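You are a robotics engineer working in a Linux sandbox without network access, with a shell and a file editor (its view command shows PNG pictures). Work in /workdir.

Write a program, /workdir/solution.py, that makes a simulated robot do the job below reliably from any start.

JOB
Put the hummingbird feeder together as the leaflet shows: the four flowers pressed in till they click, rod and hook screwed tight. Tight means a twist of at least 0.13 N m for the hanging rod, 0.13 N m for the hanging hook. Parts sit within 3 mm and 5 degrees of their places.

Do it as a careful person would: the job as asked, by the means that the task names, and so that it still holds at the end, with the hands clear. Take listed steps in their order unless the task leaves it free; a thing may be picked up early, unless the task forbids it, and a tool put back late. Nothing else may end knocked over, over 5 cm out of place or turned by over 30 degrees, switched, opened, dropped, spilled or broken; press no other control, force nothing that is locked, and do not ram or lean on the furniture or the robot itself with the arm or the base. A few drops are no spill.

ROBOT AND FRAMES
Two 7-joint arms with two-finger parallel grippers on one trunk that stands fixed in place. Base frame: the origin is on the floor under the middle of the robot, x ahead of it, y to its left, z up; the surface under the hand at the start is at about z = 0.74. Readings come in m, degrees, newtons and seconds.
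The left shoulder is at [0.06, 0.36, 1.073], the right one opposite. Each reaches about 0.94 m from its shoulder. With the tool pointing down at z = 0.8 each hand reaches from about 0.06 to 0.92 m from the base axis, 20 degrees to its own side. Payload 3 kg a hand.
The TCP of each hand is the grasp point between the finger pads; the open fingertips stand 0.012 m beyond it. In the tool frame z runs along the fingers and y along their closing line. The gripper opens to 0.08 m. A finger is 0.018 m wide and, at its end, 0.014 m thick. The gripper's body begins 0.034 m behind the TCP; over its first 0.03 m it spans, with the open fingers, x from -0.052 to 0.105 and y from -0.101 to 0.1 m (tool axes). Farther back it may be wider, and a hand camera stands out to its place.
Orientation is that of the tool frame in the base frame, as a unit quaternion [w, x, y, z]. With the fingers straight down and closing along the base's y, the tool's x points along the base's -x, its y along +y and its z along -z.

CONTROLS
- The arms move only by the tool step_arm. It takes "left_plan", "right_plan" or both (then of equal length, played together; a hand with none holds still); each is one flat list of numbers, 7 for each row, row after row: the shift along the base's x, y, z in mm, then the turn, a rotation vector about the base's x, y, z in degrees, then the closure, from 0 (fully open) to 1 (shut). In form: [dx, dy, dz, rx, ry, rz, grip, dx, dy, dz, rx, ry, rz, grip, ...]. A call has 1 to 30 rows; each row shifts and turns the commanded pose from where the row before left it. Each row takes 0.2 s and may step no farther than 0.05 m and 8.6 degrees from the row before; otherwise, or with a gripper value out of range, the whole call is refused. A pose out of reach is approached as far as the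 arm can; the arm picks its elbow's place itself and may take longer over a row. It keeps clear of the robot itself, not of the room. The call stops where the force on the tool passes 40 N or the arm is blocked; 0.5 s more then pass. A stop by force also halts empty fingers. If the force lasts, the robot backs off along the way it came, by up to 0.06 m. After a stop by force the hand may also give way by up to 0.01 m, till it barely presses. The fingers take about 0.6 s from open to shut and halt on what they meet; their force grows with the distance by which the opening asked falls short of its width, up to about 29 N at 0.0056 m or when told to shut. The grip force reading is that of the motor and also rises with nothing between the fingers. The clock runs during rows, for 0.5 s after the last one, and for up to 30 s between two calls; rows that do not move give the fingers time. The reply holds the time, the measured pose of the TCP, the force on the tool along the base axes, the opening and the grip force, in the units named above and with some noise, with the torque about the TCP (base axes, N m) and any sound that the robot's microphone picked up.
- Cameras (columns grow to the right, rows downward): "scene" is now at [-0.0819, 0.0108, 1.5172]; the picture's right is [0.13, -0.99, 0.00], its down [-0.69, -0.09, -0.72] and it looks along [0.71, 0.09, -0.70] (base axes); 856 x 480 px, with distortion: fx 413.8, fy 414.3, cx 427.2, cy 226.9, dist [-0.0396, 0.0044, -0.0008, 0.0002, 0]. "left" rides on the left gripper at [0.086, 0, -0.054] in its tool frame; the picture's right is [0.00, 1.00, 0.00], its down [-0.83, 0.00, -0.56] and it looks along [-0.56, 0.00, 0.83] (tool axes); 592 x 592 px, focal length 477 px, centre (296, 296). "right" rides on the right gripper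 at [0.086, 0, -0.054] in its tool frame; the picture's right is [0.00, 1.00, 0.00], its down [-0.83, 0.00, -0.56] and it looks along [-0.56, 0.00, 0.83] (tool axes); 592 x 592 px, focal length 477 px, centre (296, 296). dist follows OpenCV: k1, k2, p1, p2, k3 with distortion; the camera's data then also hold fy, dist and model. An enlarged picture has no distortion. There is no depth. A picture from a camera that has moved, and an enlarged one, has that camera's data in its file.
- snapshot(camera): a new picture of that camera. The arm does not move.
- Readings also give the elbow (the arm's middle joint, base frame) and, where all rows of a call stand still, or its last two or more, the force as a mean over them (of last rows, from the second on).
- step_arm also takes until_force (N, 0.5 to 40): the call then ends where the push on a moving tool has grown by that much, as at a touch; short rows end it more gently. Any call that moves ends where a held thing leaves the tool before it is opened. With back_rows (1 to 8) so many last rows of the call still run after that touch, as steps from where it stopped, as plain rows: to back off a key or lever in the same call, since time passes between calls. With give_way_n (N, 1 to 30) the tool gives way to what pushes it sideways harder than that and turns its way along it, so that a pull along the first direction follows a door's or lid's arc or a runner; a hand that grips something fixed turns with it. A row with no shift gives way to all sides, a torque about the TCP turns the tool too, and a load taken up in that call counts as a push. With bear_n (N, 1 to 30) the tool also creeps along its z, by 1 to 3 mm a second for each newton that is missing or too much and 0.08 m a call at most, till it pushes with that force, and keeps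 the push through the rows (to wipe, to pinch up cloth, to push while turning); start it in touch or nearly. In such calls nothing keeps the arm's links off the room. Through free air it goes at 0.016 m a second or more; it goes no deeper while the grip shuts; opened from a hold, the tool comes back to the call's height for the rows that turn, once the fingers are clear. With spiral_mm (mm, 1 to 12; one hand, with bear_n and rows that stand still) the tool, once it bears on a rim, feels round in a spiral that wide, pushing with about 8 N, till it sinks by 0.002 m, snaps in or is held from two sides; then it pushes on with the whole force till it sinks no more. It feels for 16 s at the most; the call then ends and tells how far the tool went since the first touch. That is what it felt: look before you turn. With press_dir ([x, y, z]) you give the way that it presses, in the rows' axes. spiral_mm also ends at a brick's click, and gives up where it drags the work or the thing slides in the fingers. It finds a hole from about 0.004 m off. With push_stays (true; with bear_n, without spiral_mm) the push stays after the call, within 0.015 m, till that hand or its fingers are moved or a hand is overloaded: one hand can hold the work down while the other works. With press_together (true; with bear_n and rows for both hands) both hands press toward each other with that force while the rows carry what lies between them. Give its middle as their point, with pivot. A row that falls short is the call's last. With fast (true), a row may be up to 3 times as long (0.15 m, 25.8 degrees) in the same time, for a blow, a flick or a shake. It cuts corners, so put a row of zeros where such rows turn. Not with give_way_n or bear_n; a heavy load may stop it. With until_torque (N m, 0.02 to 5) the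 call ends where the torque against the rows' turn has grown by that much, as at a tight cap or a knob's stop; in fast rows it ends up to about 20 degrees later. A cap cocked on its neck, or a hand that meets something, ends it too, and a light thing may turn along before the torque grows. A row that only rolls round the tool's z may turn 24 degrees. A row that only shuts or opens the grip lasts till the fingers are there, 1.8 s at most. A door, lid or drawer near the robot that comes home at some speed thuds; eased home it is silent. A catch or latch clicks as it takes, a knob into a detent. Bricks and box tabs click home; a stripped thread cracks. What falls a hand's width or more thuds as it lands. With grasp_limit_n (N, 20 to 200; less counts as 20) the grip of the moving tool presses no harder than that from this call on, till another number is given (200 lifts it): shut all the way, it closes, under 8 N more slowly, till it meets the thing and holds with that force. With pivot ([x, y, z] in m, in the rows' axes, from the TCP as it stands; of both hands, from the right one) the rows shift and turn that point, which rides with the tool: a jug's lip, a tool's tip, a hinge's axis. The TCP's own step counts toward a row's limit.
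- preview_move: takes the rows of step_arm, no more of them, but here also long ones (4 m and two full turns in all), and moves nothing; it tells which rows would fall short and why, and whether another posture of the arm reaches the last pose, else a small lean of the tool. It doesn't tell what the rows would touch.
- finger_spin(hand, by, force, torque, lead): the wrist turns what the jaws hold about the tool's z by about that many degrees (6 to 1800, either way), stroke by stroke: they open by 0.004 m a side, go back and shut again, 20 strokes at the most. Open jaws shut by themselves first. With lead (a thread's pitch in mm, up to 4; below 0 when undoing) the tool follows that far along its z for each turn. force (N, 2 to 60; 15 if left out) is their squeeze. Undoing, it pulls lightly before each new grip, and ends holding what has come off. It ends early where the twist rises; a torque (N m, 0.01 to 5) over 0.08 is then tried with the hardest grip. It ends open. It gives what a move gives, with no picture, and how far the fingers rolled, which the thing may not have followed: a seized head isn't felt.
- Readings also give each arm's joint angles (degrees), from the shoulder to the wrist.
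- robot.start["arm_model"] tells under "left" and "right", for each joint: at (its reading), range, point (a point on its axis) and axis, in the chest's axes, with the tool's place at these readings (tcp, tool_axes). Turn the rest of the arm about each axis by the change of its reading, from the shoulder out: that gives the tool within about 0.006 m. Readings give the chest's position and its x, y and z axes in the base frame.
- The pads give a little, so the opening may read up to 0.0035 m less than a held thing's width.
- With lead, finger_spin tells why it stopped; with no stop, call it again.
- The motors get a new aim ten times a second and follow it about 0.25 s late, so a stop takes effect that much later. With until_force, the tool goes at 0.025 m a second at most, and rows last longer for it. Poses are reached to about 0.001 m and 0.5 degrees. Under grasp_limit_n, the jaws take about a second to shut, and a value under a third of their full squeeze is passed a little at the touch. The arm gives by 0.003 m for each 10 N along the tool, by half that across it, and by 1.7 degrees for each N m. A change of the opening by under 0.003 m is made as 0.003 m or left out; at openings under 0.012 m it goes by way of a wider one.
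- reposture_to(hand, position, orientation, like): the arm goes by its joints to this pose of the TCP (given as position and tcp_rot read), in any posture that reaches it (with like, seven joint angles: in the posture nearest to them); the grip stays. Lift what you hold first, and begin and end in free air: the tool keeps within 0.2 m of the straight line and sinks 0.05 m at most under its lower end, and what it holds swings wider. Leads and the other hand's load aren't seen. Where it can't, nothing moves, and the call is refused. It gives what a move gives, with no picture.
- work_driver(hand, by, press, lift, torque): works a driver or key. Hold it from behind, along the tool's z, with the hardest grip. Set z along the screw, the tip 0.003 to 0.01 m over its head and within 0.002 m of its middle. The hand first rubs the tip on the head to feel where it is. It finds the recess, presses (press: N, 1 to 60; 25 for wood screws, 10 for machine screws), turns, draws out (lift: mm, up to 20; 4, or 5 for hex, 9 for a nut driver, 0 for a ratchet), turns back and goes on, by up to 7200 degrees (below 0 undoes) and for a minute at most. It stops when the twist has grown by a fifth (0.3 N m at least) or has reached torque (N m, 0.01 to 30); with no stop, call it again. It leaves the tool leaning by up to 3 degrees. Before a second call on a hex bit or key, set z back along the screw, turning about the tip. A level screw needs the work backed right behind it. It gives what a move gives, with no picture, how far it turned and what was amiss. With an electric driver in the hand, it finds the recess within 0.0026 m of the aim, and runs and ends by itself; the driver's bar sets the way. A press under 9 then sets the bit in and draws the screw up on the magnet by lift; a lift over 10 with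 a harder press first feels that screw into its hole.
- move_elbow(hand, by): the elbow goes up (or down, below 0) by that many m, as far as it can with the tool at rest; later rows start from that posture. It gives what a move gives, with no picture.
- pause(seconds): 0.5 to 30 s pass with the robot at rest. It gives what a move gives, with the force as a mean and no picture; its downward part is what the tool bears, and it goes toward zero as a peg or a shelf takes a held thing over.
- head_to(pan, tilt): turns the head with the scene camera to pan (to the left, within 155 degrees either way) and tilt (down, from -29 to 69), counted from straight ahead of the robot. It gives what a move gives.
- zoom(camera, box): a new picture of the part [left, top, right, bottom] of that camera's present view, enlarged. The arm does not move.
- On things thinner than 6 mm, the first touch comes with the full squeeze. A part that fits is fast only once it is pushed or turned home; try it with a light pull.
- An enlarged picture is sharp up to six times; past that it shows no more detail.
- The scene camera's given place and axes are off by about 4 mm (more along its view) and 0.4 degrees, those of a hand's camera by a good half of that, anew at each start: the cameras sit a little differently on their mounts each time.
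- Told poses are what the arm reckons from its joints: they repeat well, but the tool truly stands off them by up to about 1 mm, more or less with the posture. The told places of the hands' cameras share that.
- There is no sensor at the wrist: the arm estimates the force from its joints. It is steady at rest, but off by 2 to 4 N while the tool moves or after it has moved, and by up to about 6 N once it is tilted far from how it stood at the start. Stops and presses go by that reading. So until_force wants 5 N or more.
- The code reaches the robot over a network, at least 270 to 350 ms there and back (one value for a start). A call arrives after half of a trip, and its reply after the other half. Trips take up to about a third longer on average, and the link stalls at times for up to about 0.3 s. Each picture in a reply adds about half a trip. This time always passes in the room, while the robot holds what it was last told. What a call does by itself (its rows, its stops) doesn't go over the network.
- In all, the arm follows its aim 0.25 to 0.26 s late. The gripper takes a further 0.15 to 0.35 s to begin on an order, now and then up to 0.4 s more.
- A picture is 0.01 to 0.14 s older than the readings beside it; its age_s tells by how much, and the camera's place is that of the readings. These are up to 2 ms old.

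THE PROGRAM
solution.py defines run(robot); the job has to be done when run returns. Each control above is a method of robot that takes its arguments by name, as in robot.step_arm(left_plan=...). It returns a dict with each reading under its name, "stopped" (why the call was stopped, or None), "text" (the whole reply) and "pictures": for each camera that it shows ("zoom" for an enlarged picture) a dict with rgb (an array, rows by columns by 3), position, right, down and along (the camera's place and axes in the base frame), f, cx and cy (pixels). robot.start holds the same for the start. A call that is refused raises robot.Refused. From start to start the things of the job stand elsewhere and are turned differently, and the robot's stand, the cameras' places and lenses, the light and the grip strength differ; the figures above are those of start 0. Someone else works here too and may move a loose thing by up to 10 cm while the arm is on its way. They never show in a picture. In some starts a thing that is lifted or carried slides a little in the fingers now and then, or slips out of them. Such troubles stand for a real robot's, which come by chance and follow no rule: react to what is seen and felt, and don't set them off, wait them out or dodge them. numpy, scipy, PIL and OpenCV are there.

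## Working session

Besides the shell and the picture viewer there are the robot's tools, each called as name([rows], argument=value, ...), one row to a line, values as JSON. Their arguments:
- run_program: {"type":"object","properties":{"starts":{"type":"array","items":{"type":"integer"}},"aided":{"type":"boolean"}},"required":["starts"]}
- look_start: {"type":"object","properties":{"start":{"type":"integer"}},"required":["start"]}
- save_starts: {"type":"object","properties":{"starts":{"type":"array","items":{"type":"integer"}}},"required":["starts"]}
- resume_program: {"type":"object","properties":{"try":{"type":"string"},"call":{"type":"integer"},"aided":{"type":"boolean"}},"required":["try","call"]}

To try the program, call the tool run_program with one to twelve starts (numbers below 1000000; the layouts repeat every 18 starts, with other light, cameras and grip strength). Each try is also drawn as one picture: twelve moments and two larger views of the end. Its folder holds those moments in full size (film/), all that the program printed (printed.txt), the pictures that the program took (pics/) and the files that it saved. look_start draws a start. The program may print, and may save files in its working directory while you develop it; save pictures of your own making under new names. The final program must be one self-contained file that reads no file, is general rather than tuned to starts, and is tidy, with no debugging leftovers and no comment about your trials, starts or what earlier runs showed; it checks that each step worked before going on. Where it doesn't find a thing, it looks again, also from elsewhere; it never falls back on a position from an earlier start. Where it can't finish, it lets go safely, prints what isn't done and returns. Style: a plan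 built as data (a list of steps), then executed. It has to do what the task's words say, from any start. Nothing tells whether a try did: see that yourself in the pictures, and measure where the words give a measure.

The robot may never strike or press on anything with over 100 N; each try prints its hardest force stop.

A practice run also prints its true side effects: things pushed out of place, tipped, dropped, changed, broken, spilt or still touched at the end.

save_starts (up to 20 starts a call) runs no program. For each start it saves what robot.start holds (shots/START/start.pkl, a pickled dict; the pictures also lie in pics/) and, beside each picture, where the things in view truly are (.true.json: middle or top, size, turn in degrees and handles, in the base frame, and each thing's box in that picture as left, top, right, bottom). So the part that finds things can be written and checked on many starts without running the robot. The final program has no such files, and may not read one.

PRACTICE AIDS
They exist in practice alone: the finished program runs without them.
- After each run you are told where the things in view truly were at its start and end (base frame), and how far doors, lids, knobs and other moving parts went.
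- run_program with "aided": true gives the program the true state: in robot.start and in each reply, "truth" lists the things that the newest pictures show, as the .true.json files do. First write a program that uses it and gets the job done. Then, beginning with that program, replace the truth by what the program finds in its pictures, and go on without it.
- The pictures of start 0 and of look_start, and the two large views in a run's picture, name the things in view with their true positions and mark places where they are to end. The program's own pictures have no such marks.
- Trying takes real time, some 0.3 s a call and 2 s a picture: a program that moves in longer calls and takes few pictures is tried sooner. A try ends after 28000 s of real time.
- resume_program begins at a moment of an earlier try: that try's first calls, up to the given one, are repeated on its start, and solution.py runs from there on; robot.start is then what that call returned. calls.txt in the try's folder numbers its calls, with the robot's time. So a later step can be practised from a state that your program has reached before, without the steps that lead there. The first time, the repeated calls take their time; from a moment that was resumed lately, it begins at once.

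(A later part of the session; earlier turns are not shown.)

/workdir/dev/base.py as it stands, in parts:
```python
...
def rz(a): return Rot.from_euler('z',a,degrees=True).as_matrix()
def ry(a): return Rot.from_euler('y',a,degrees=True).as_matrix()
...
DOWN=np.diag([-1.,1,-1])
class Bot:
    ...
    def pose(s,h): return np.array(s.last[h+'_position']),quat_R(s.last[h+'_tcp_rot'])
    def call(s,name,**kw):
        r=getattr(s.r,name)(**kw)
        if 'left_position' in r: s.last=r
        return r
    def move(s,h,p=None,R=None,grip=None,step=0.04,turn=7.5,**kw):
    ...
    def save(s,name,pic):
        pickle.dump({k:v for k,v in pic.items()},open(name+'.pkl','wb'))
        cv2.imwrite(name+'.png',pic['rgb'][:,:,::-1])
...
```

run_program(starts=[1], aided=true)

```text
start 1: the program ran to its end; ended at 15 s after 14 calls; force stops 0; side effects: none; picture: runs/002_start1/film.png
truly, at the start (base frame, m): nectar dish middle [0.787, 0.116, 0.772], turned -88.0 degrees; feeder cover middle [0.655, 0.334, 0.752], turned -101.0 degrees; ant moat middle [0.767, -0.073, 0.76], turned -90.0 degrees; feeder flower middle [0.678, 0.029, 0.753], turned 14.0 degrees; feeder flower middle [0.638, -0.12, 0.751], turned 171.0 degrees; feeder flower middle [0.827, -0.26, 0.751], turned 171.0 degrees; feeder flower middle [0.641, -0.163, 0.751], turned -82.0 degrees; hanging rod middle [0.767, -0.135, 0.812], turned -90.0 degrees; hanging hook middle [0.671, -0.219, 0.778], turned -43.0 degrees; feeder parts board middle [0.735, -0.135, 0.753], turned -90.0 degrees
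truly, at the end (base frame, m): nectar dish middle [0.787, 0.116, 0.772], turned -88.0 degrees; feeder cover middle [0.655, 0.334, 0.752], turned -101.0 degrees; ant moat middle [0.767, -0.073, 0.76], turned -90.0 degrees; feeder flower middle [0.678, 0.029, 0.753], turned 14.0 degrees; feeder flower middle [0.638, -0.12, 0.751], turned 171.0 degrees; feeder flower middle [0.827, -0.26, 0.751], turned 171.0 degrees; feeder flower middle [0.641, -0.163, 0.751], turned -82.0 degrees; hanging rod middle [0.767, -0.135, 0.812], turned -90.0 degrees; hanging hook middle [0.671, -0.219, 0.778], turned -43.0 degrees; feeder parts board middle [0.735, -0.135, 0.753], turned -90.0 degrees; hummingbird feeder leaflet middle [1.063, 0.101, 0.873], turned -102.0 degrees
, 0.0002, 1.0]]
head pan, tilt: [7.5, 44.0]
{'position': array([0.5986, 0.0308, 1.0124]), 'right': array([0.004 , 1.    , 0.0012]), 'down': array([ 0.5105, -0.0031,  0.8599]), 'along': array([ 0.8599, -0.0028, -0.5105]), 'f': 953.3, 'cx': 592.0, 'cy': 592.0, 'age_s': 0.056, 'rgb': (592, 592, 3)}
{'position': array([0.5986, 0.0308, 1.0124]), 'right': array([0.004 , 1.    , 0.0011]), 'down': array([ 0.5106, -0.0031,  0.8599]), 'along': array([ 0.8599, -0.0028, -0.5106]), 'f': 953.3, 'cx': 0.0, 'cy': 592.0, 'age_s': 0.048, 'rgb': (592, 592, 3)}
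{'position': array([0.5985, 0.0308, 1.0124]), 'right': array([0.004 , 1.    , 0.0011]), 'down': array([ 0.5106, -0.0031,  0.8598]), 'along': array([ 0.8598, -0.0028, -0.5106]), 'f': 953.3, 'cx': 592.0, 'cy': 0.0, 'age_s': 0.053, 'rgb': (592, 592, 3)}
{'position': array([0.5985, 0.0308, 1.0124]), 'right': array([0.004 , 1.    , 0.0011]), 'down': array([ 0.5106, -0.0031,  0.8598]), 'along': array([ 0.8598, -0.0028, -0.5106]), 'f': 953.3, 'cx': 0.0, 'cy': 0.0, 'age_s': 0.038, 'rgb': (592, 592, 3)}
[{'name': 'nectar dish', 'centre': [0.787, 0.116, 0.772], 'size': [0.148, 0.148, 0.064], 'yaw': -88.0, 'tilt': 0, 'foot_top_z': [0.74, 0.804]}, {'name': 'feeder cover', 'centre': [0.655, 0.334, 0.752], 'size': [0.192, 0.192, 0.024], 'yaw': -101.0, 'tilt': 0, 'foot_top_z': [0.74, 0.764]}, {'name': 'ant moat', 'centre': [0.767, -0.073, 0.76], 'size': [0.05, 0.05, 0.025], 'yaw': -90.0, 'tilt': 0, 'foot_top_z': [0.748, 0.773]}, {'name': 'feeder flower', 'centre': [0.678, 0.029, 0.753], 'size': [0.029, 0.029, 0.023], 'yaw': 14.0, 'tilt': 122, 'foot_top_z': [0.732, 0.774]}, {'name': 'feeder flower', 'centre': [0.638, -0.12, 0.751], 'size': [0.029, 0.029, 0.023], 'yaw': 171.0, 'tilt': 0, 'foot_top_z': [0.74, 0.763]}, {'name': 'feeder flower', 'centre': [0.827, -0.26, 0.751], 'size': [0.029, 0.029, 0.023], 'yaw': 171.0, 'tilt': 0, 'foot_top_z': [0.74, 0.763]}, {'name': 'feeder flower', 'centre': [0.641, -0.163, 0.751], 'size': [0.029, 0.029, 0.023], 'yaw': -82.0, 'tilt': 42, 'foot_top_z': [0.728, 0.773]}, {'name': 'hanging rod', 'centre': [0.767, -0.135, 0.812], 'size': [0.022, 0.022, 0.129], 'yaw': -90.0, 'tilt': 0, 'foot_top_z': [0.748, 0.877]}, {'name': 'hanging hook', 'centre': [0.671, -0.219, 0.778], 'size': [0.035, 0.022, 0.06], 'yaw': -43.0, 'tilt': 0, 'foot_top_z': [0.748, 0.808]},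 {'name': 'feeder parts board', 'centre': [0.735, -0.135, 0.753], 'size': [0.22, 0.16, 0.026], 'yaw': -90.0, 'tilt': 0, 'foot_top_z': [0.74, 0.766]}]
```

```bash
cd /workdir/runs/002_start1; ls . pics film; cat calls.txt; head -c 3000 printed.txt
```

```text
.:
calls.txt
film
film.png
hl.pkl
hl.png
hl0.pkl
hl0.png
hl1.pkl
hl1.png
hl2.pkl
hl2.png
hl3.pkl
hl3.png
leaf0.pkl
leaf0.png
leaf1.pkl
leaf1.png
leaf2.pkl
leaf2.png
leaf3.pkl
leaf3.png
leaf4.pkl
leaf4.png
pics
printed.txt
solution.py

film:
00_0s.png
01_0s.png
02_5s.png
03_5s.png
04_5s.png
05_5s.png
06_12s.png
07_12s.png
08_12s.png
09_12s.png
10_15s.png
11_15s.png

pics:
000_left.json
000_left.png
000_right.json
000_right.png
000_scene.json
000_scene.png
003_scene.json
003_scene.png
004_zoom.json
004_zoom.png
005_zoom.json
005_zoom.png
006_zoom.json
006_zoom.png
007_zoom.json
007_zoom.png
008_zoom.json
008_zoom.png
011_right.json
011_right.png
012_zoom.json
012_zoom.png
013_zoom.json
013_zoom.png
014_zoom.json
014_zoom.png
015_zoom.json
015_zoom.png
1 2.1 s step_arm
2 4.9 s step_arm
3 5.3 s snapshot
4 5.8 s zoom
5 6.4 s zoom
6 7.1 s zoom
7 7.7 s zoom
8 8.3 s zoom
9 12.1 s step_arm
10 12.5 s snapshot
11 13.1 s zoom
12 13.7 s zoom
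13 14.3 s zoom
14 14.9 s zoom
clock: 2.1
left_position: [0.4495, 0.3998, 1.1002]
left_tcp_rot: [0.001, 0.0, 1.0, -0.001]
left_force: [-0.7, -1.0, -1.5]
left_wrist_torque: [0.06, 0.13, -0.16]
left_opening: 0.08
left_finger_force: 0.0
left_joint angles: [-0.5, -29.0, -4.8, 143.1, -2.4, 65.7, -3.7]
left_elbow: [-0.0209, 0.366, 1.3889]
right_position: [0.6022, -0.2676, 1.077]
right_tcp_rot: [0.0, 0.0, 1.0, 0.0]
right_force: [0.1, -0.2, -0.1]
right_wrist_torque: [0.02, 0.1, 0.16]
right_opening: 0.08
right_finger_force: 0.1
right_joint angles: [5.5, 0.2, 4.1, 117.4, 0.0, 62.4, 9.7]
right_elbow: [0.1431, -0.3461, 1.3889]
left joints allow a turn about the tool's z of: [260.0, -180.0]
chest position: [-0.0001, -0.0001, 1.0729]
chest axes: [[1.0, 0.0002, 0.0001], [-0.0002, 1.0, 0.0], [-0.0001, 0.0, 1.0]]
head pan, tilt: [7.5, 44.0]
dict_keys(['stopped', 'text', 'clock', 'left_position', 'left_tcp_rot', 'left_force', 'left_wrist_torque', 'left_opening', 'left_finger_force', 'left_joint angles', 'left_elbow', 'right_position', 'right_tcp_rot', 'right_force', 'right_wrist_torque', 'right_opening', 'right_finger_force', 'right_joint angles', 'right_elbow', "left joints allow a turn about the tool's z of", 'chest position', 'chest axes', 'head pan, tilt', 'truth', 'pictures']) dict_keys([])
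taken
3.65 times; it has an f, cx and cy of its own {'position': array([-0.0817,  0.0108,  1.5175]), 'right': array([ 0.1305, -0.9915,  0.    ]), 'down': array([-0.689 , -0.0907, -0.7191]), 'along': array([ 0.713 ,  0.0938, -0.6949]), 'f': 1466.9, 'cx': 307.0, 'cy': 613.6, 'age_s': 0.038, 'rgb': (479, 856, 3)}
8.63 times; it has an f, cx and cy of its own {'position': array([-0.0817,  0.0108,  1.5175]), 'right': array([ 0.1305, -0.9915,  0.    ]), 'down': array([-0.689 , -0.0907, -0.7191]), 'along': array([ 0.713 ,  0.0938, -0.6949]), 'f': 3467.2, 'cx': 425.2, 'cy': 1315.9, 'age_s': 0.033, 'rgb': (479, 856, 3)}
7.89 times; it has an f, cx and cy of its own {'position': array([-0.0817,  0.0108,  1.5175]), 'right': array([ 0.1305, -0.9915,  0.    ]), 'down': array([-0.689 , -0.0907, -0.7191]), 'along': array([ 0.713 ,  0.0938, -0.6949]), 'f': 3168.8, 'cx': -70.4, 'cy': 1165.0, 'age_s': 0.032, 'rgb': (479, 856, 3)}
8.67 times; it has an f, cx and cy of its own {'position': array([-0.0817,  0.0108,  1.5175]), 'right': array([ 0.1305, -0.9915,  0.    ]), 'down': array([-0.689 , -0.0907, -0.7191]), 'along': array([ 0.713 ,  0.0938, -0.6949]), 'f': 3484.1, 'cx': 499.4, 'cy': 928.4, 'age_s': 0.024, 'rgb': (479, 856, 3)}
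8.67 times; it has an f, cx and cy of its own {'position': array([-0.0817,  0.0108,  1.5175]), 'right': array([ 0.1305, -0.9915,  0.    ]), 'down': array([-0.689 , -0.0907, -0.7191]), 'along': array([ 0.713 ,  0.0938, -0.6949]), 'f': 3484.1, 'cx': -75.4, 'cy': 842.4, 'age_s': 0.042, 'rgb': (479, 856, 3)}
clock: 12.1
left_position: [0.4497, 0.3999, 1.0997]
left_tcp_rot: [0.0, 0.0, 1.0, 0.0]
left_force: [-0.3, 0.7, -1.4]
left_wrist_torque: [-0.21, 0.16, -0.09]
left_opening: 0.08
left_finger_force:
```

View /workdir/runs/002_start1/film.png

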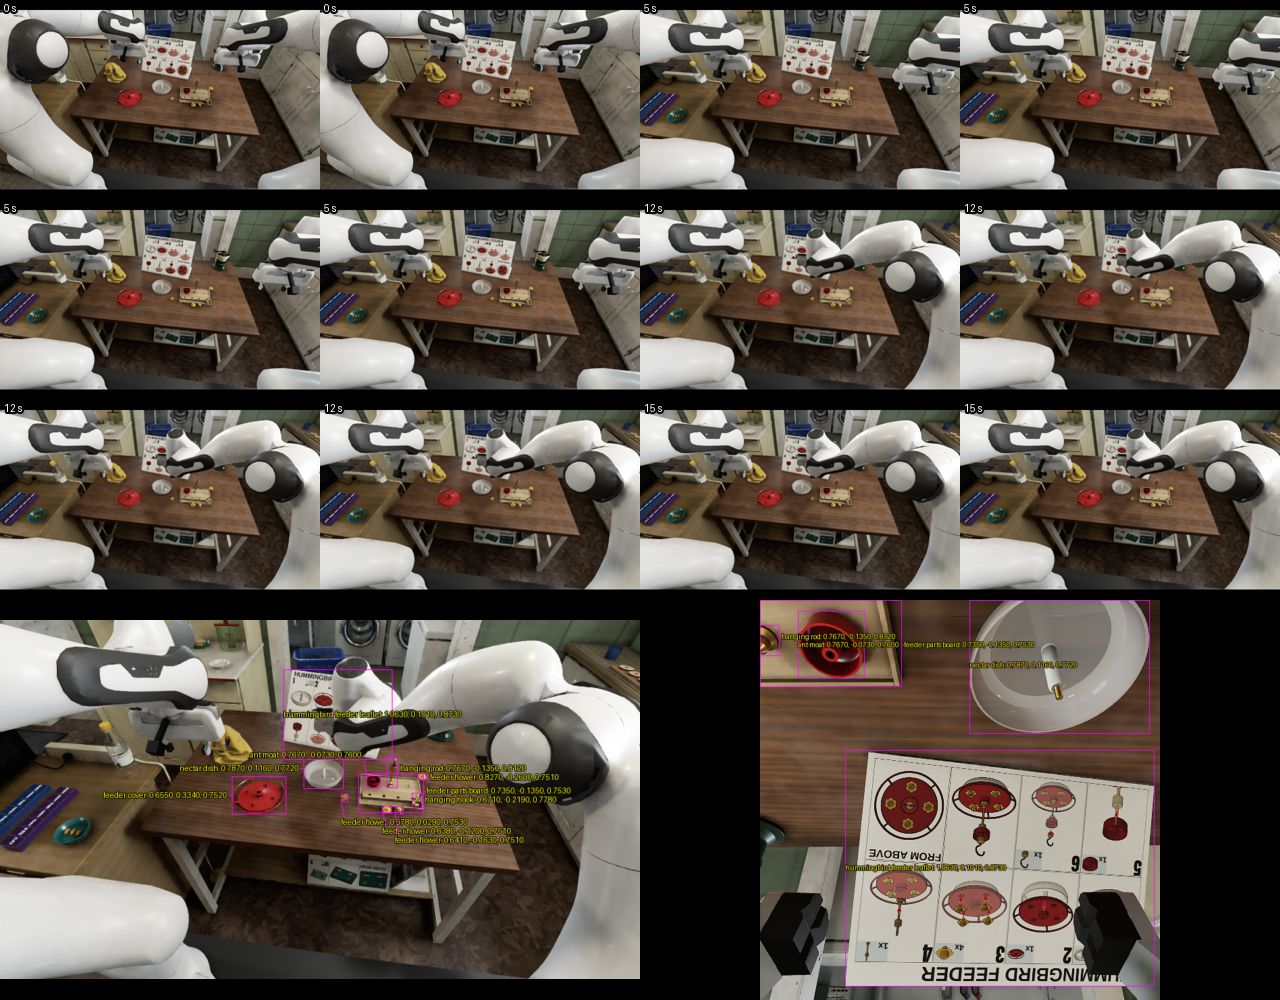

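```bash
cd /workdir/runs/002_start1; python3 -c "
import cv2,numpy as np
a=np.hstack([cv2.imread('hl2.png'),cv2.imread('hl3.png')]); b=np.hstack([cv2.imread('hl0.png'),cv2.imread('hl1.png')])
m=np.vstack([b,a])[::-1,::-1][:800]
cv2.imwrite('/workdir/v.png',cv2.resize(m,None,fx=1.4,fy=1.4,interpolation=cv2.INTER_CUBIC))
"
```

```text
(no output)
```

View /workdir/v.png

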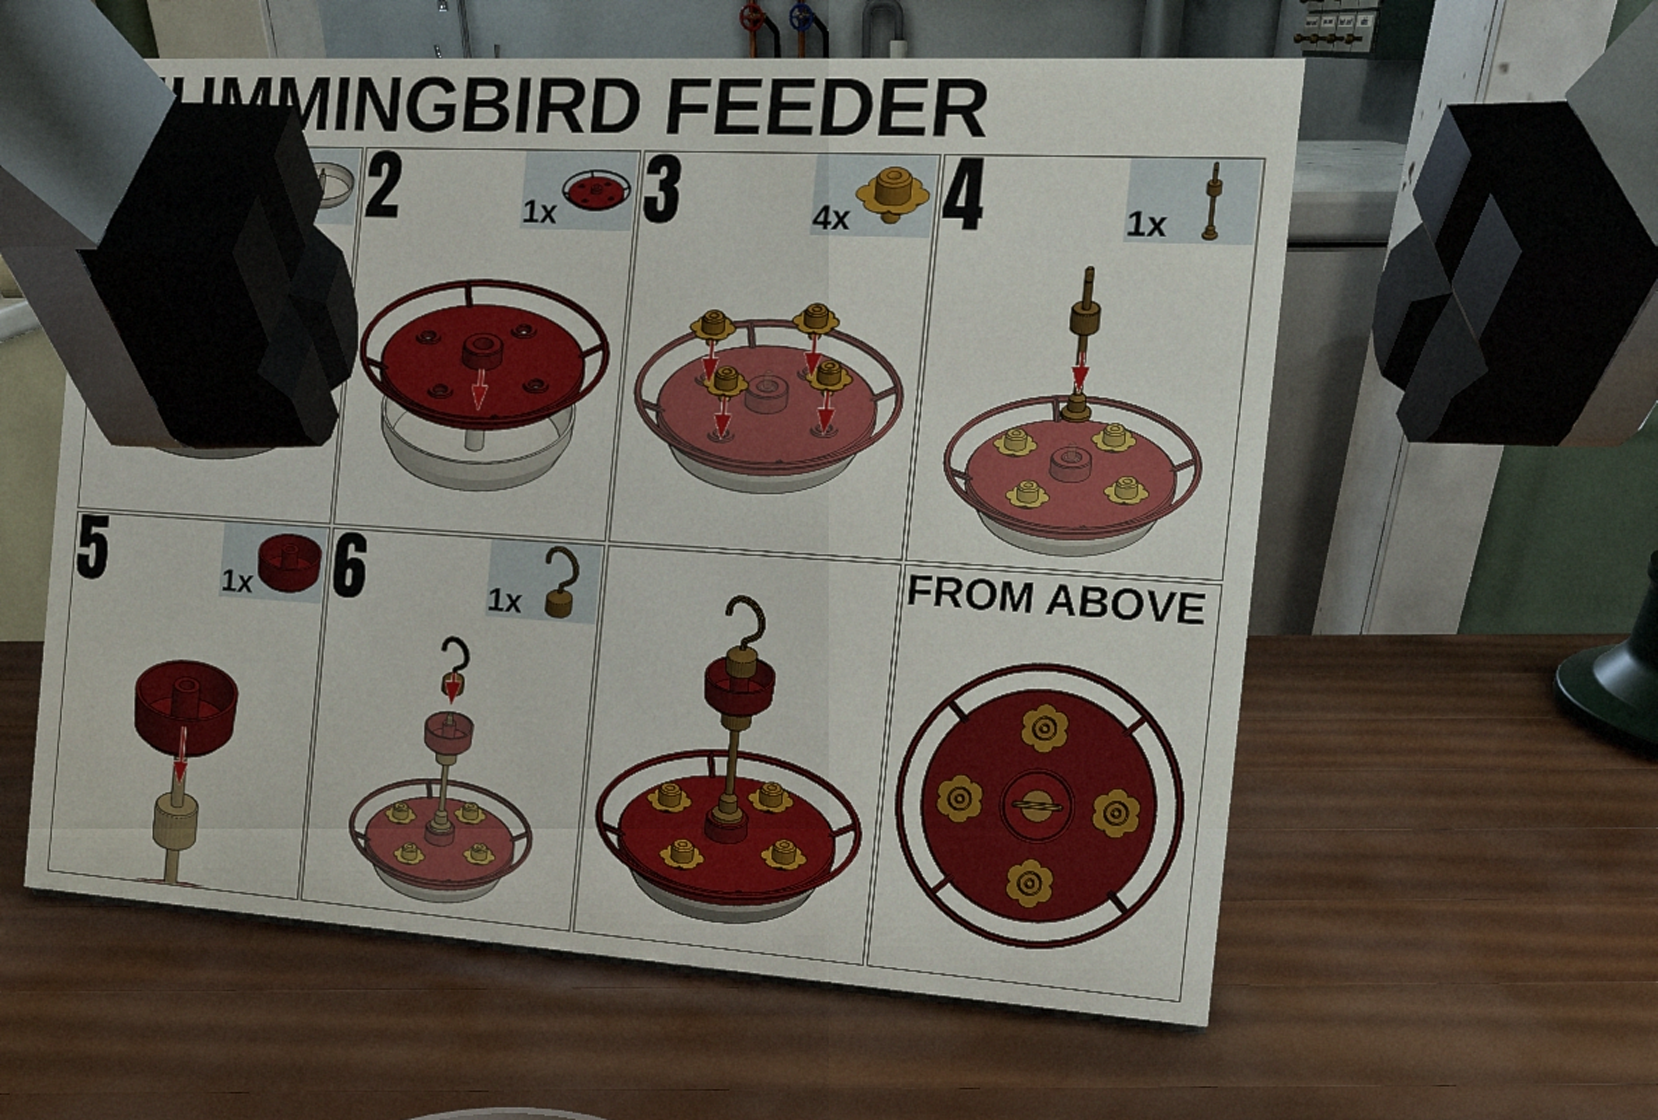

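```bash
cd /workdir; cat >> dev/base.py <<'EOF'
CAMP=np.array([0.086,0,-0.054]); CAMA=np.array([-0.5638,0,0.8259])
def view_pose(target,dist,az,el):
    """camera looks at target; az heading of the view, el degrees below the horizon"""
    R=rz(az)@ry(el-55.68)@DOWN
    cam=np.array(target)-dist*(R@CAMA)
    return cam-R@CAMP,R
def zoom_at(b,h,P,half,name=None):
    p,R=b.pose(h); cam=p+R@CAMP; al=R@CAMA; ri=R[:,1]; dn=np.cross(al,ri)
    d=np.array(P)-cam; z=d@al; u=296+477*(d@ri)/z; v=296+477*(d@dn)/z; w=477*half/z
    box=[int(max(0,u-w)),int(max(0,v-w)),int(min(592,u+w)),int(min(592,v+w))]
    r=b.call('zoom',camera=h,box=box); pic=r['pictures']['zoom']
    pic['truth']=r.get('truth'); pic['tcp']=p; pic['R']=R
    if name: b.save(name,pic)
    return pic
EOF
cat dev/base.py > solution.py; cat >> solution.py <<'EOF'
def run(robot):
    b=Bot(robot)
    T=robot.start['truth']
    b.move('left',[0.45,0.42,1.1])
    def get(n): return [t for t in T if t['name']==n]
    def shots(h,name,P,half,views):
        for i,(dist,az,el) in enumerate(views):
            p,R=view_pose(P,dist,az,el)
            r=b.move(h,p,R); r=b.move(h,p,R)
            print(name,i,p.round(3),b.last[h+'_position'],b.last[h+'_joint angles'])
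            zoom_at(b,h,P,half,f'{name}_{i}')
    for k,f in enumerate(get('feeder flower')):
        shots('right',f'fl{k}',f['centre'],0.022,[(0.26,0,80),(0.26,0,35)])
    shots('right','rod',get('hanging rod')[0]['centre'],0.075,[(0.28,0,25)])
    c=np.array(get('hanging rod')[0]['centre'])
    zoom_at(b,'right',c+[0,0,0.04],0.032,'rod_top');zoom_at(b,'right',c-[0,0,0.045],0.03,'rod_bot')
    shots('right','hook',get('hanging hook')[0]['centre'],0.038,[(0.28,0,25),(0.28,40,30),(0.28,0,80)])
    shots('right','moat',get('ant moat')[0]['centre'],0.032,[(0.28,0,80),(0.28,0,35)])
    shots('right','board',get('feeder parts board')[0]['centre'],0.14,[(0.33,0,85),(0.33,0,35)])
    b.move('right',[0.5,-0.4,1.05],DOWN)
    shots('left','dish',get('nectar dish')[0]['centre'],0.085,[(0.3,0,85),(0.28,0,25)])
    c=np.array(get('nectar dish')[0]['centre'])
    zoom_at(b,'left',c,0.04,'dish_post')
    shots('left','cover',get('feeder cover')[0]['centre'],0.105,[(0.3,0,88),(0.28,0,25)])
    c=np.array(get('feeder cover')[0]['centre'])
    zoom_at(b,'left',c,0.04,'cover_hub')
    zoom_at(b,'left',c+[0,0.07,0],0.04,'cover_edge')
EOF
```

```text
(no output)
```

run_program(starts=[1,0], aided=true)

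```text
start 1: the program ran to its end; ended at 86 s after 67 calls; force stops 0; side effects: none; picture: runs/003_start1/film.png
truly, at the start (base frame, m): nectar dish middle [0.787, 0.116, 0.772], turned -88.0 degrees; feeder cover middle [0.655, 0.334, 0.752], turned -101.0 degrees; ant moat middle [0.767, -0.073, 0.76], turned -90.0 degrees; feeder flower middle [0.678, 0.029, 0.753], turned 14.0 degrees; feeder flower middle [0.638, -0.12, 0.751], turned 171.0 degrees; feeder flower middle [0.827, -0.26, 0.751], turned 171.0 degrees; feeder flower middle [0.641, -0.163, 0.751], turned -82.0 degrees; hanging rod middle [0.767, -0.135, 0.812], turned -90.0 degrees; hanging hook middle [0.671, -0.219, 0.778], turned -43.0 degrees; feeder parts board middle [0.735, -0.135, 0.753], turned -90.0 degrees
truly, at the end (base frame, m): nectar dish middle [0.787, 0.116, 0.772], turned -88.0 degrees; feeder cover middle [0.655, 0.334, 0.752], turned -101.0 degrees; ant moat middle [0.767, -0.073, 0.76], turned -90.0 degrees; feeder flower middle [0.678, 0.029, 0.753], turned 14.0 degrees; feeder flower middle [0.638, -0.12, 0.751], turned 171.0 degrees; feeder flower middle [0.827, -0.26, 0.751], turned 171.0 degrees; feeder flower middle [0.641, -0.163, 0.751], turned -82.0 degrees; hanging rod middle [0.767, -0.135, 0.812], turned -90.0 degrees; hanging hook middle [0.671, -0.219, 0.778], turned -43.0 degrees; feeder parts board middle [0.735, -0.135, 0.753], turned -90.0 degrees
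fl0 0 [0.689 0.029 0.924] [0.6839, 0.0137, 0.932] [24.8, 70.3, 10.9, 25.0, 1.2, 105.1, 30.5]
fl0 1 [0.565 0.029 0.882] [0.5645, 0.0296, 0.8823] [41.0, 25.3, -3.2, 118.3, -29.4, 23.0, 64.1]
fl1 0 [ 0.649 -0.12   0.922] [0.6501, -0.119, 0.9216] [12.9, 39.4, 9.3, 81.2, 2.2, 82.7, 20.3]
fl1 1 [ 0.525 -0.12   0.88 ] [0.5249, -0.1201, 0.8799] [31.8, 11.6, -7.5, 141.7, -40.3, 10.6, 63.4]
fl2 0 [ 0.838 -0.26   0.922] [0.7888, -0.2388, 0.9153] [6.8, 68.1, 5.7, 30.7, -2.2, 98.6, 9.7]
fl2 1 [ 0.714 -0.26   0.88 ] [0.7142, -0.2597, 0.8794] [8.5, 28.2, -0.4, 117.3, -11.5, 14.1, 18.9]
fl3 0 [ 0.652 -0.163  0.922] [0.6526, -0.1641, 0.9218] [8.9, 36.8, 9.3, 85.5, 1.9, 81.1, 16.9]
fl3 1 [ 0.528 -0.163  0.88 ] [0.5279, -0.1635, 0.8797] [26.3, 10.0, -7.6, 144.9, -41.7, 7.7, 59.8]
rod 0 [ 0.615 -0.135  0.928] [0.615, -0.1344, 0.9281] [31.5, 14.9, -13.4, 130.9, -52.0, 8.2, 69.3]
hook 0 [ 0.519 -0.219  0.894] [0.5185, -0.2192, 0.893] [36.3, 7.5, -28.0, 143.4, -99.5, 1.2, 108.8]
hook 1 [ 0.563 -0.31   0.907] [0.5626, -0.3107, 0.9072] [3.8, 21.3, -13.8, 120.1, -129.3, -31.3, 89.5]
hook 2 [ 0.679 -0.219  0.969] [0.5731, -0.301, 0.9119] [-1.8, 23.6, -1.5, 111.1, -151.5, -32.4, 118.5]
moat 0 [ 0.775 -0.073  0.951] [0.5746, -0.2968, 0.911] [1.0, 24.0, -3.9, 110.6, -151.0, -32.7, 119.9]
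moat 1 [ 0.637 -0.073  0.9  ] [0.5886, -0.2413, 0.9048] [31.9, 27.7, -32.8, 111.5, -132.3, -32.3, 119.9]
board 0 [ 0.755 -0.135  0.993] [0.5885, -0.2408, 0.9054] [32.3, 27.7, -33.1, 111.6, -132.2, -32.4, 119.9]
board 1 [ 0.564 -0.135  0.922] [0.5832, -0.2244, 0.9056] [44.5, 29.3, -44.7, 114.6, -124.3, -32.4, 119.8]
dish 0 [0.809 0.116 0.982] [0.7388, 0.1763, 1.0045] [12.0, 63.0, 4.9, 26.6, 1.5, 113.2, 15.5]
dish 1 [0.635 0.116 0.888] [0.6337, 0.1162, 0.8878] [46.9, 25.0, -27.2, 127.2, -36.7, 2.2, 61.1]
cover 0 [0.688 0.334 0.96 ] [0.6881, 0.3337, 0.9607] [0.6, 43.5, 2.3, 67.8, -0.4, 101.0, 2.8]
cover 1 [0.503 0.334 0.868] [0.5032, 0.3345, 0.8676] [30.9, 10.6, -27.8, 163.4, -5.4, -23.6, 10.3]

start 0: the program ran to its end; ended at 91 s after 67 calls; force stops 0; side effects: none; picture: runs/003_start0/film.png
truly, at the start (base frame, m): nectar dish middle [0.768, 0.102, 0.772], turned -135.0 degrees; feeder cover middle [0.633, 0.36, 0.752], turned -82.0 degrees; ant moat middle [0.858, -0.124, 0.752], turned -72.0 degrees; feeder flower middle [0.641, -0.103, 0.751], turned -128.0 degrees; feeder flower middle [0.718, -0.304, 0.753], turned 149.0 degrees; feeder flower middle [0.639, -0.201, 0.751], turned -6.0 degrees; feeder flower middle [0.81, -0.309, 0.751], turned 44.0 degrees; hanging rod middle [0.767, -0.135, 0.812], turned -90.0 degrees; hanging hook middle [0.727, -0.056, 0.758], turned 161.0 degrees; feeder parts board middle [0.735, -0.135, 0.753], turned -90.0 degrees
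truly, at the end (base frame, m): nectar dish middle [0.768, 0.102, 0.772], turned -135.0 degrees; feeder cover middle [0.633, 0.36, 0.752], turned -82.0 degrees; ant moat middle [0.858, -0.124, 0.752], turned -72.0 degrees; feeder flower middle [0.641, -0.103, 0.751], turned -128.0 degrees; feeder flower middle [0.718, -0.304, 0.753], turned 149.0 degrees; feeder flower middle [0.639, -0.201, 0.751], turned -6.0 degrees; feeder flower middle [0.81, -0.309, 0.751], turned 44.0 degrees; hanging rod middle [0.767, -0.135, 0.812], turned -90.0 degrees; hanging hook middle [0.727, -0.056, 0.758], turned 161.0 degrees
fl0 0 [ 0.652 -0.103  0.922] [0.6525, -0.1038, 0.9219] [13.1, 40.8, 10.4, 78.9, 2.3, 83.3, 21.8]
fl0 1 [ 0.528 -0.103  0.88 ] [0.5285, -0.1025, 0.8796] [32.7, 13.1, -6.6, 139.6, -39.6, 11.3, 63.8]
fl1 0 [ 0.729 -0.304  0.924] [0.7292, -0.3035, 0.9239] [1.8, 48.5, 4.1, 64.3, -1.1, 91.8, 5.4]
fl1 1 [ 0.605 -0.304  0.882] [0.6055, -0.3041, 0.8816] [6.5, 14.3, -2.1, 140.6, -11.8, 4.8, 16.2]
fl2 0 [ 0.65  -0.201  0.922] [0.651, -0.2016, 0.9219] [6.7, 34.9, 8.1, 88.4, 1.6, 80.7, 13.7]
fl2 1 [ 0.526 -0.201  0.88 ] [0.5254, -0.2012, 0.8796] [22.2, 8.2, -8.2, 148.1, -41.5, 5.6, 55.1]
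fl3 0 [ 0.821 -0.309  0.922] [0.7884, -0.2974, 0.9184] [2.9, 71.5, 6.8, 23.9, -4.8, 104.0, 5.6]
fl3 1 [ 0.697 -0.309  0.88 ] [0.6969, -0.3093, 0.8791] [2.7, 25.4, 1.2, 122.3, -8.9, 12.0, 11.9]
rod 0 [ 0.615 -0.135  0.928] [0.6139, -0.135, 0.9278] [50.8, 16.4, -31.3, 133.4, -32.8, 4.9, 54.9]
hook 0 [ 0.575 -0.056  0.874] [0.5746, -0.0557, 0.8733] [65.4, 26.2, -37.0, 131.0, -35.4, 2.4, 69.8]
hook 1 [ 0.619 -0.147  0.887] [0.6178, -0.1473, 0.8868] [-21.0, 25.7, 36.5, 131.8, -29.3, 4.7, -1.4]
hook 2 [ 0.735 -0.056  0.949] [0.7255, -0.0628, 0.9441] [15.4, 69.7, 23.8, 25.6, -12.7, 105.3, 23.9]
moat 0 [ 0.866 -0.124  0.943] [0.7255, -0.0639, 0.9433] [16.4, 71.2, 22.7, 22.6, -12.5, 106.6, 23.0]
moat 1 [ 0.728 -0.124  0.892] [0.7286, -0.1245, 0.8917] [10.7, 33.8, 9.2, 104.3, -28.1, 24.9, 41.2]
board 0 [ 0.755 -0.135  0.993] [0.7491, -0.1327, 0.9735] [11.5, 65.1, 17.2, 28.7, -9.0, 105.7, 20.0]
board 1 [ 0.564 -0.135  0.922] [0.5651, -0.1354, 0.922] [7.7, 9.5, 14.5, 137.1, -35.3, 17.4, 53.6]
dish 0 [0.79  0.102 0.982] [0.7314, 0.1559, 1.0008] [14.5, 62.5, 1.2, 28.2, 5.5, 112.9, 16.1]
dish 1 [0.616 0.102 0.888] [0.6152, 0.1026, 0.8879] [46.7, 23.1, -25.3, 128.1, -43.2, 4.6, 68.0]
cover 0 [0.666 0.36  0.96 ] [0.6668, 0.3602, 0.9599] [-1.3, 38.3, 1.7, 76.8, -0.8, 97.3, 0.5]
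cover 1 [0.481 0.36  0.868] [0.4815, 0.3594, 0.8675] [0.1, 7.5, 0.5, 167.2, 1.2, -25.3, -1.1]
```

```bash
cd /workdir; cat > dev/mont.py <<'EOF'
import sys,cv2,numpy as np,os
def mont(files,out='/workdir/v.png',cols=3,size=592,flip=True):
    ims=[]
    for f in files:
        im=cv2.imread(f) if isinstance(f,str) else f
        if flip: im=im[::-1,::-1].copy()
        s=size/max(im.shape[:2]); im=cv2.resize(im,None,fx=s,fy=s,interpolation=cv2.INTER_AREA)
        c=np.zeros((size,size,3),np.uint8); c[:im.shape[0],:im.shape[1]]=im[:size,:size]
        if isinstance(f,str): cv2.putText(c,os.path.basename(f)[:-4],(5,18),0,0.55,(0,255,0),1)
        ims.append(c)
    while len(ims)%cols: ims.append(np.zeros_like(ims[0]))
    cv2.imwrite(out,np.vstack([np.hstack(ims[i:i+cols]) for i in range(0,len(ims),cols)]))
if __name__=='__main__':
    mont(sys.argv[4:],cols=int(sys.argv[1]),size=int(sys.argv[2]),flip=sys.argv[3]=='1')
EOF
A=runs/003_start1; B=runs/003_start0; python3 dev/mont.py 4 400 1 $A/fl[0-3]_[01].png $B/fl[13]_[01].png; cp v.png v1.png; python3 dev/mont.py 3 560 1 $A/rod*.png $A/hook_[01].png $B/hook_[02].png $B/moat_1.png $B/board_1.png; cp v.png v2.png;  python3 dev/mont.py 3 560 1 $B/dish*.png $B/cover*.png $B/board_0.png $A/moat_1.png; cp v.png v3.png
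```

```text
(no output)
```

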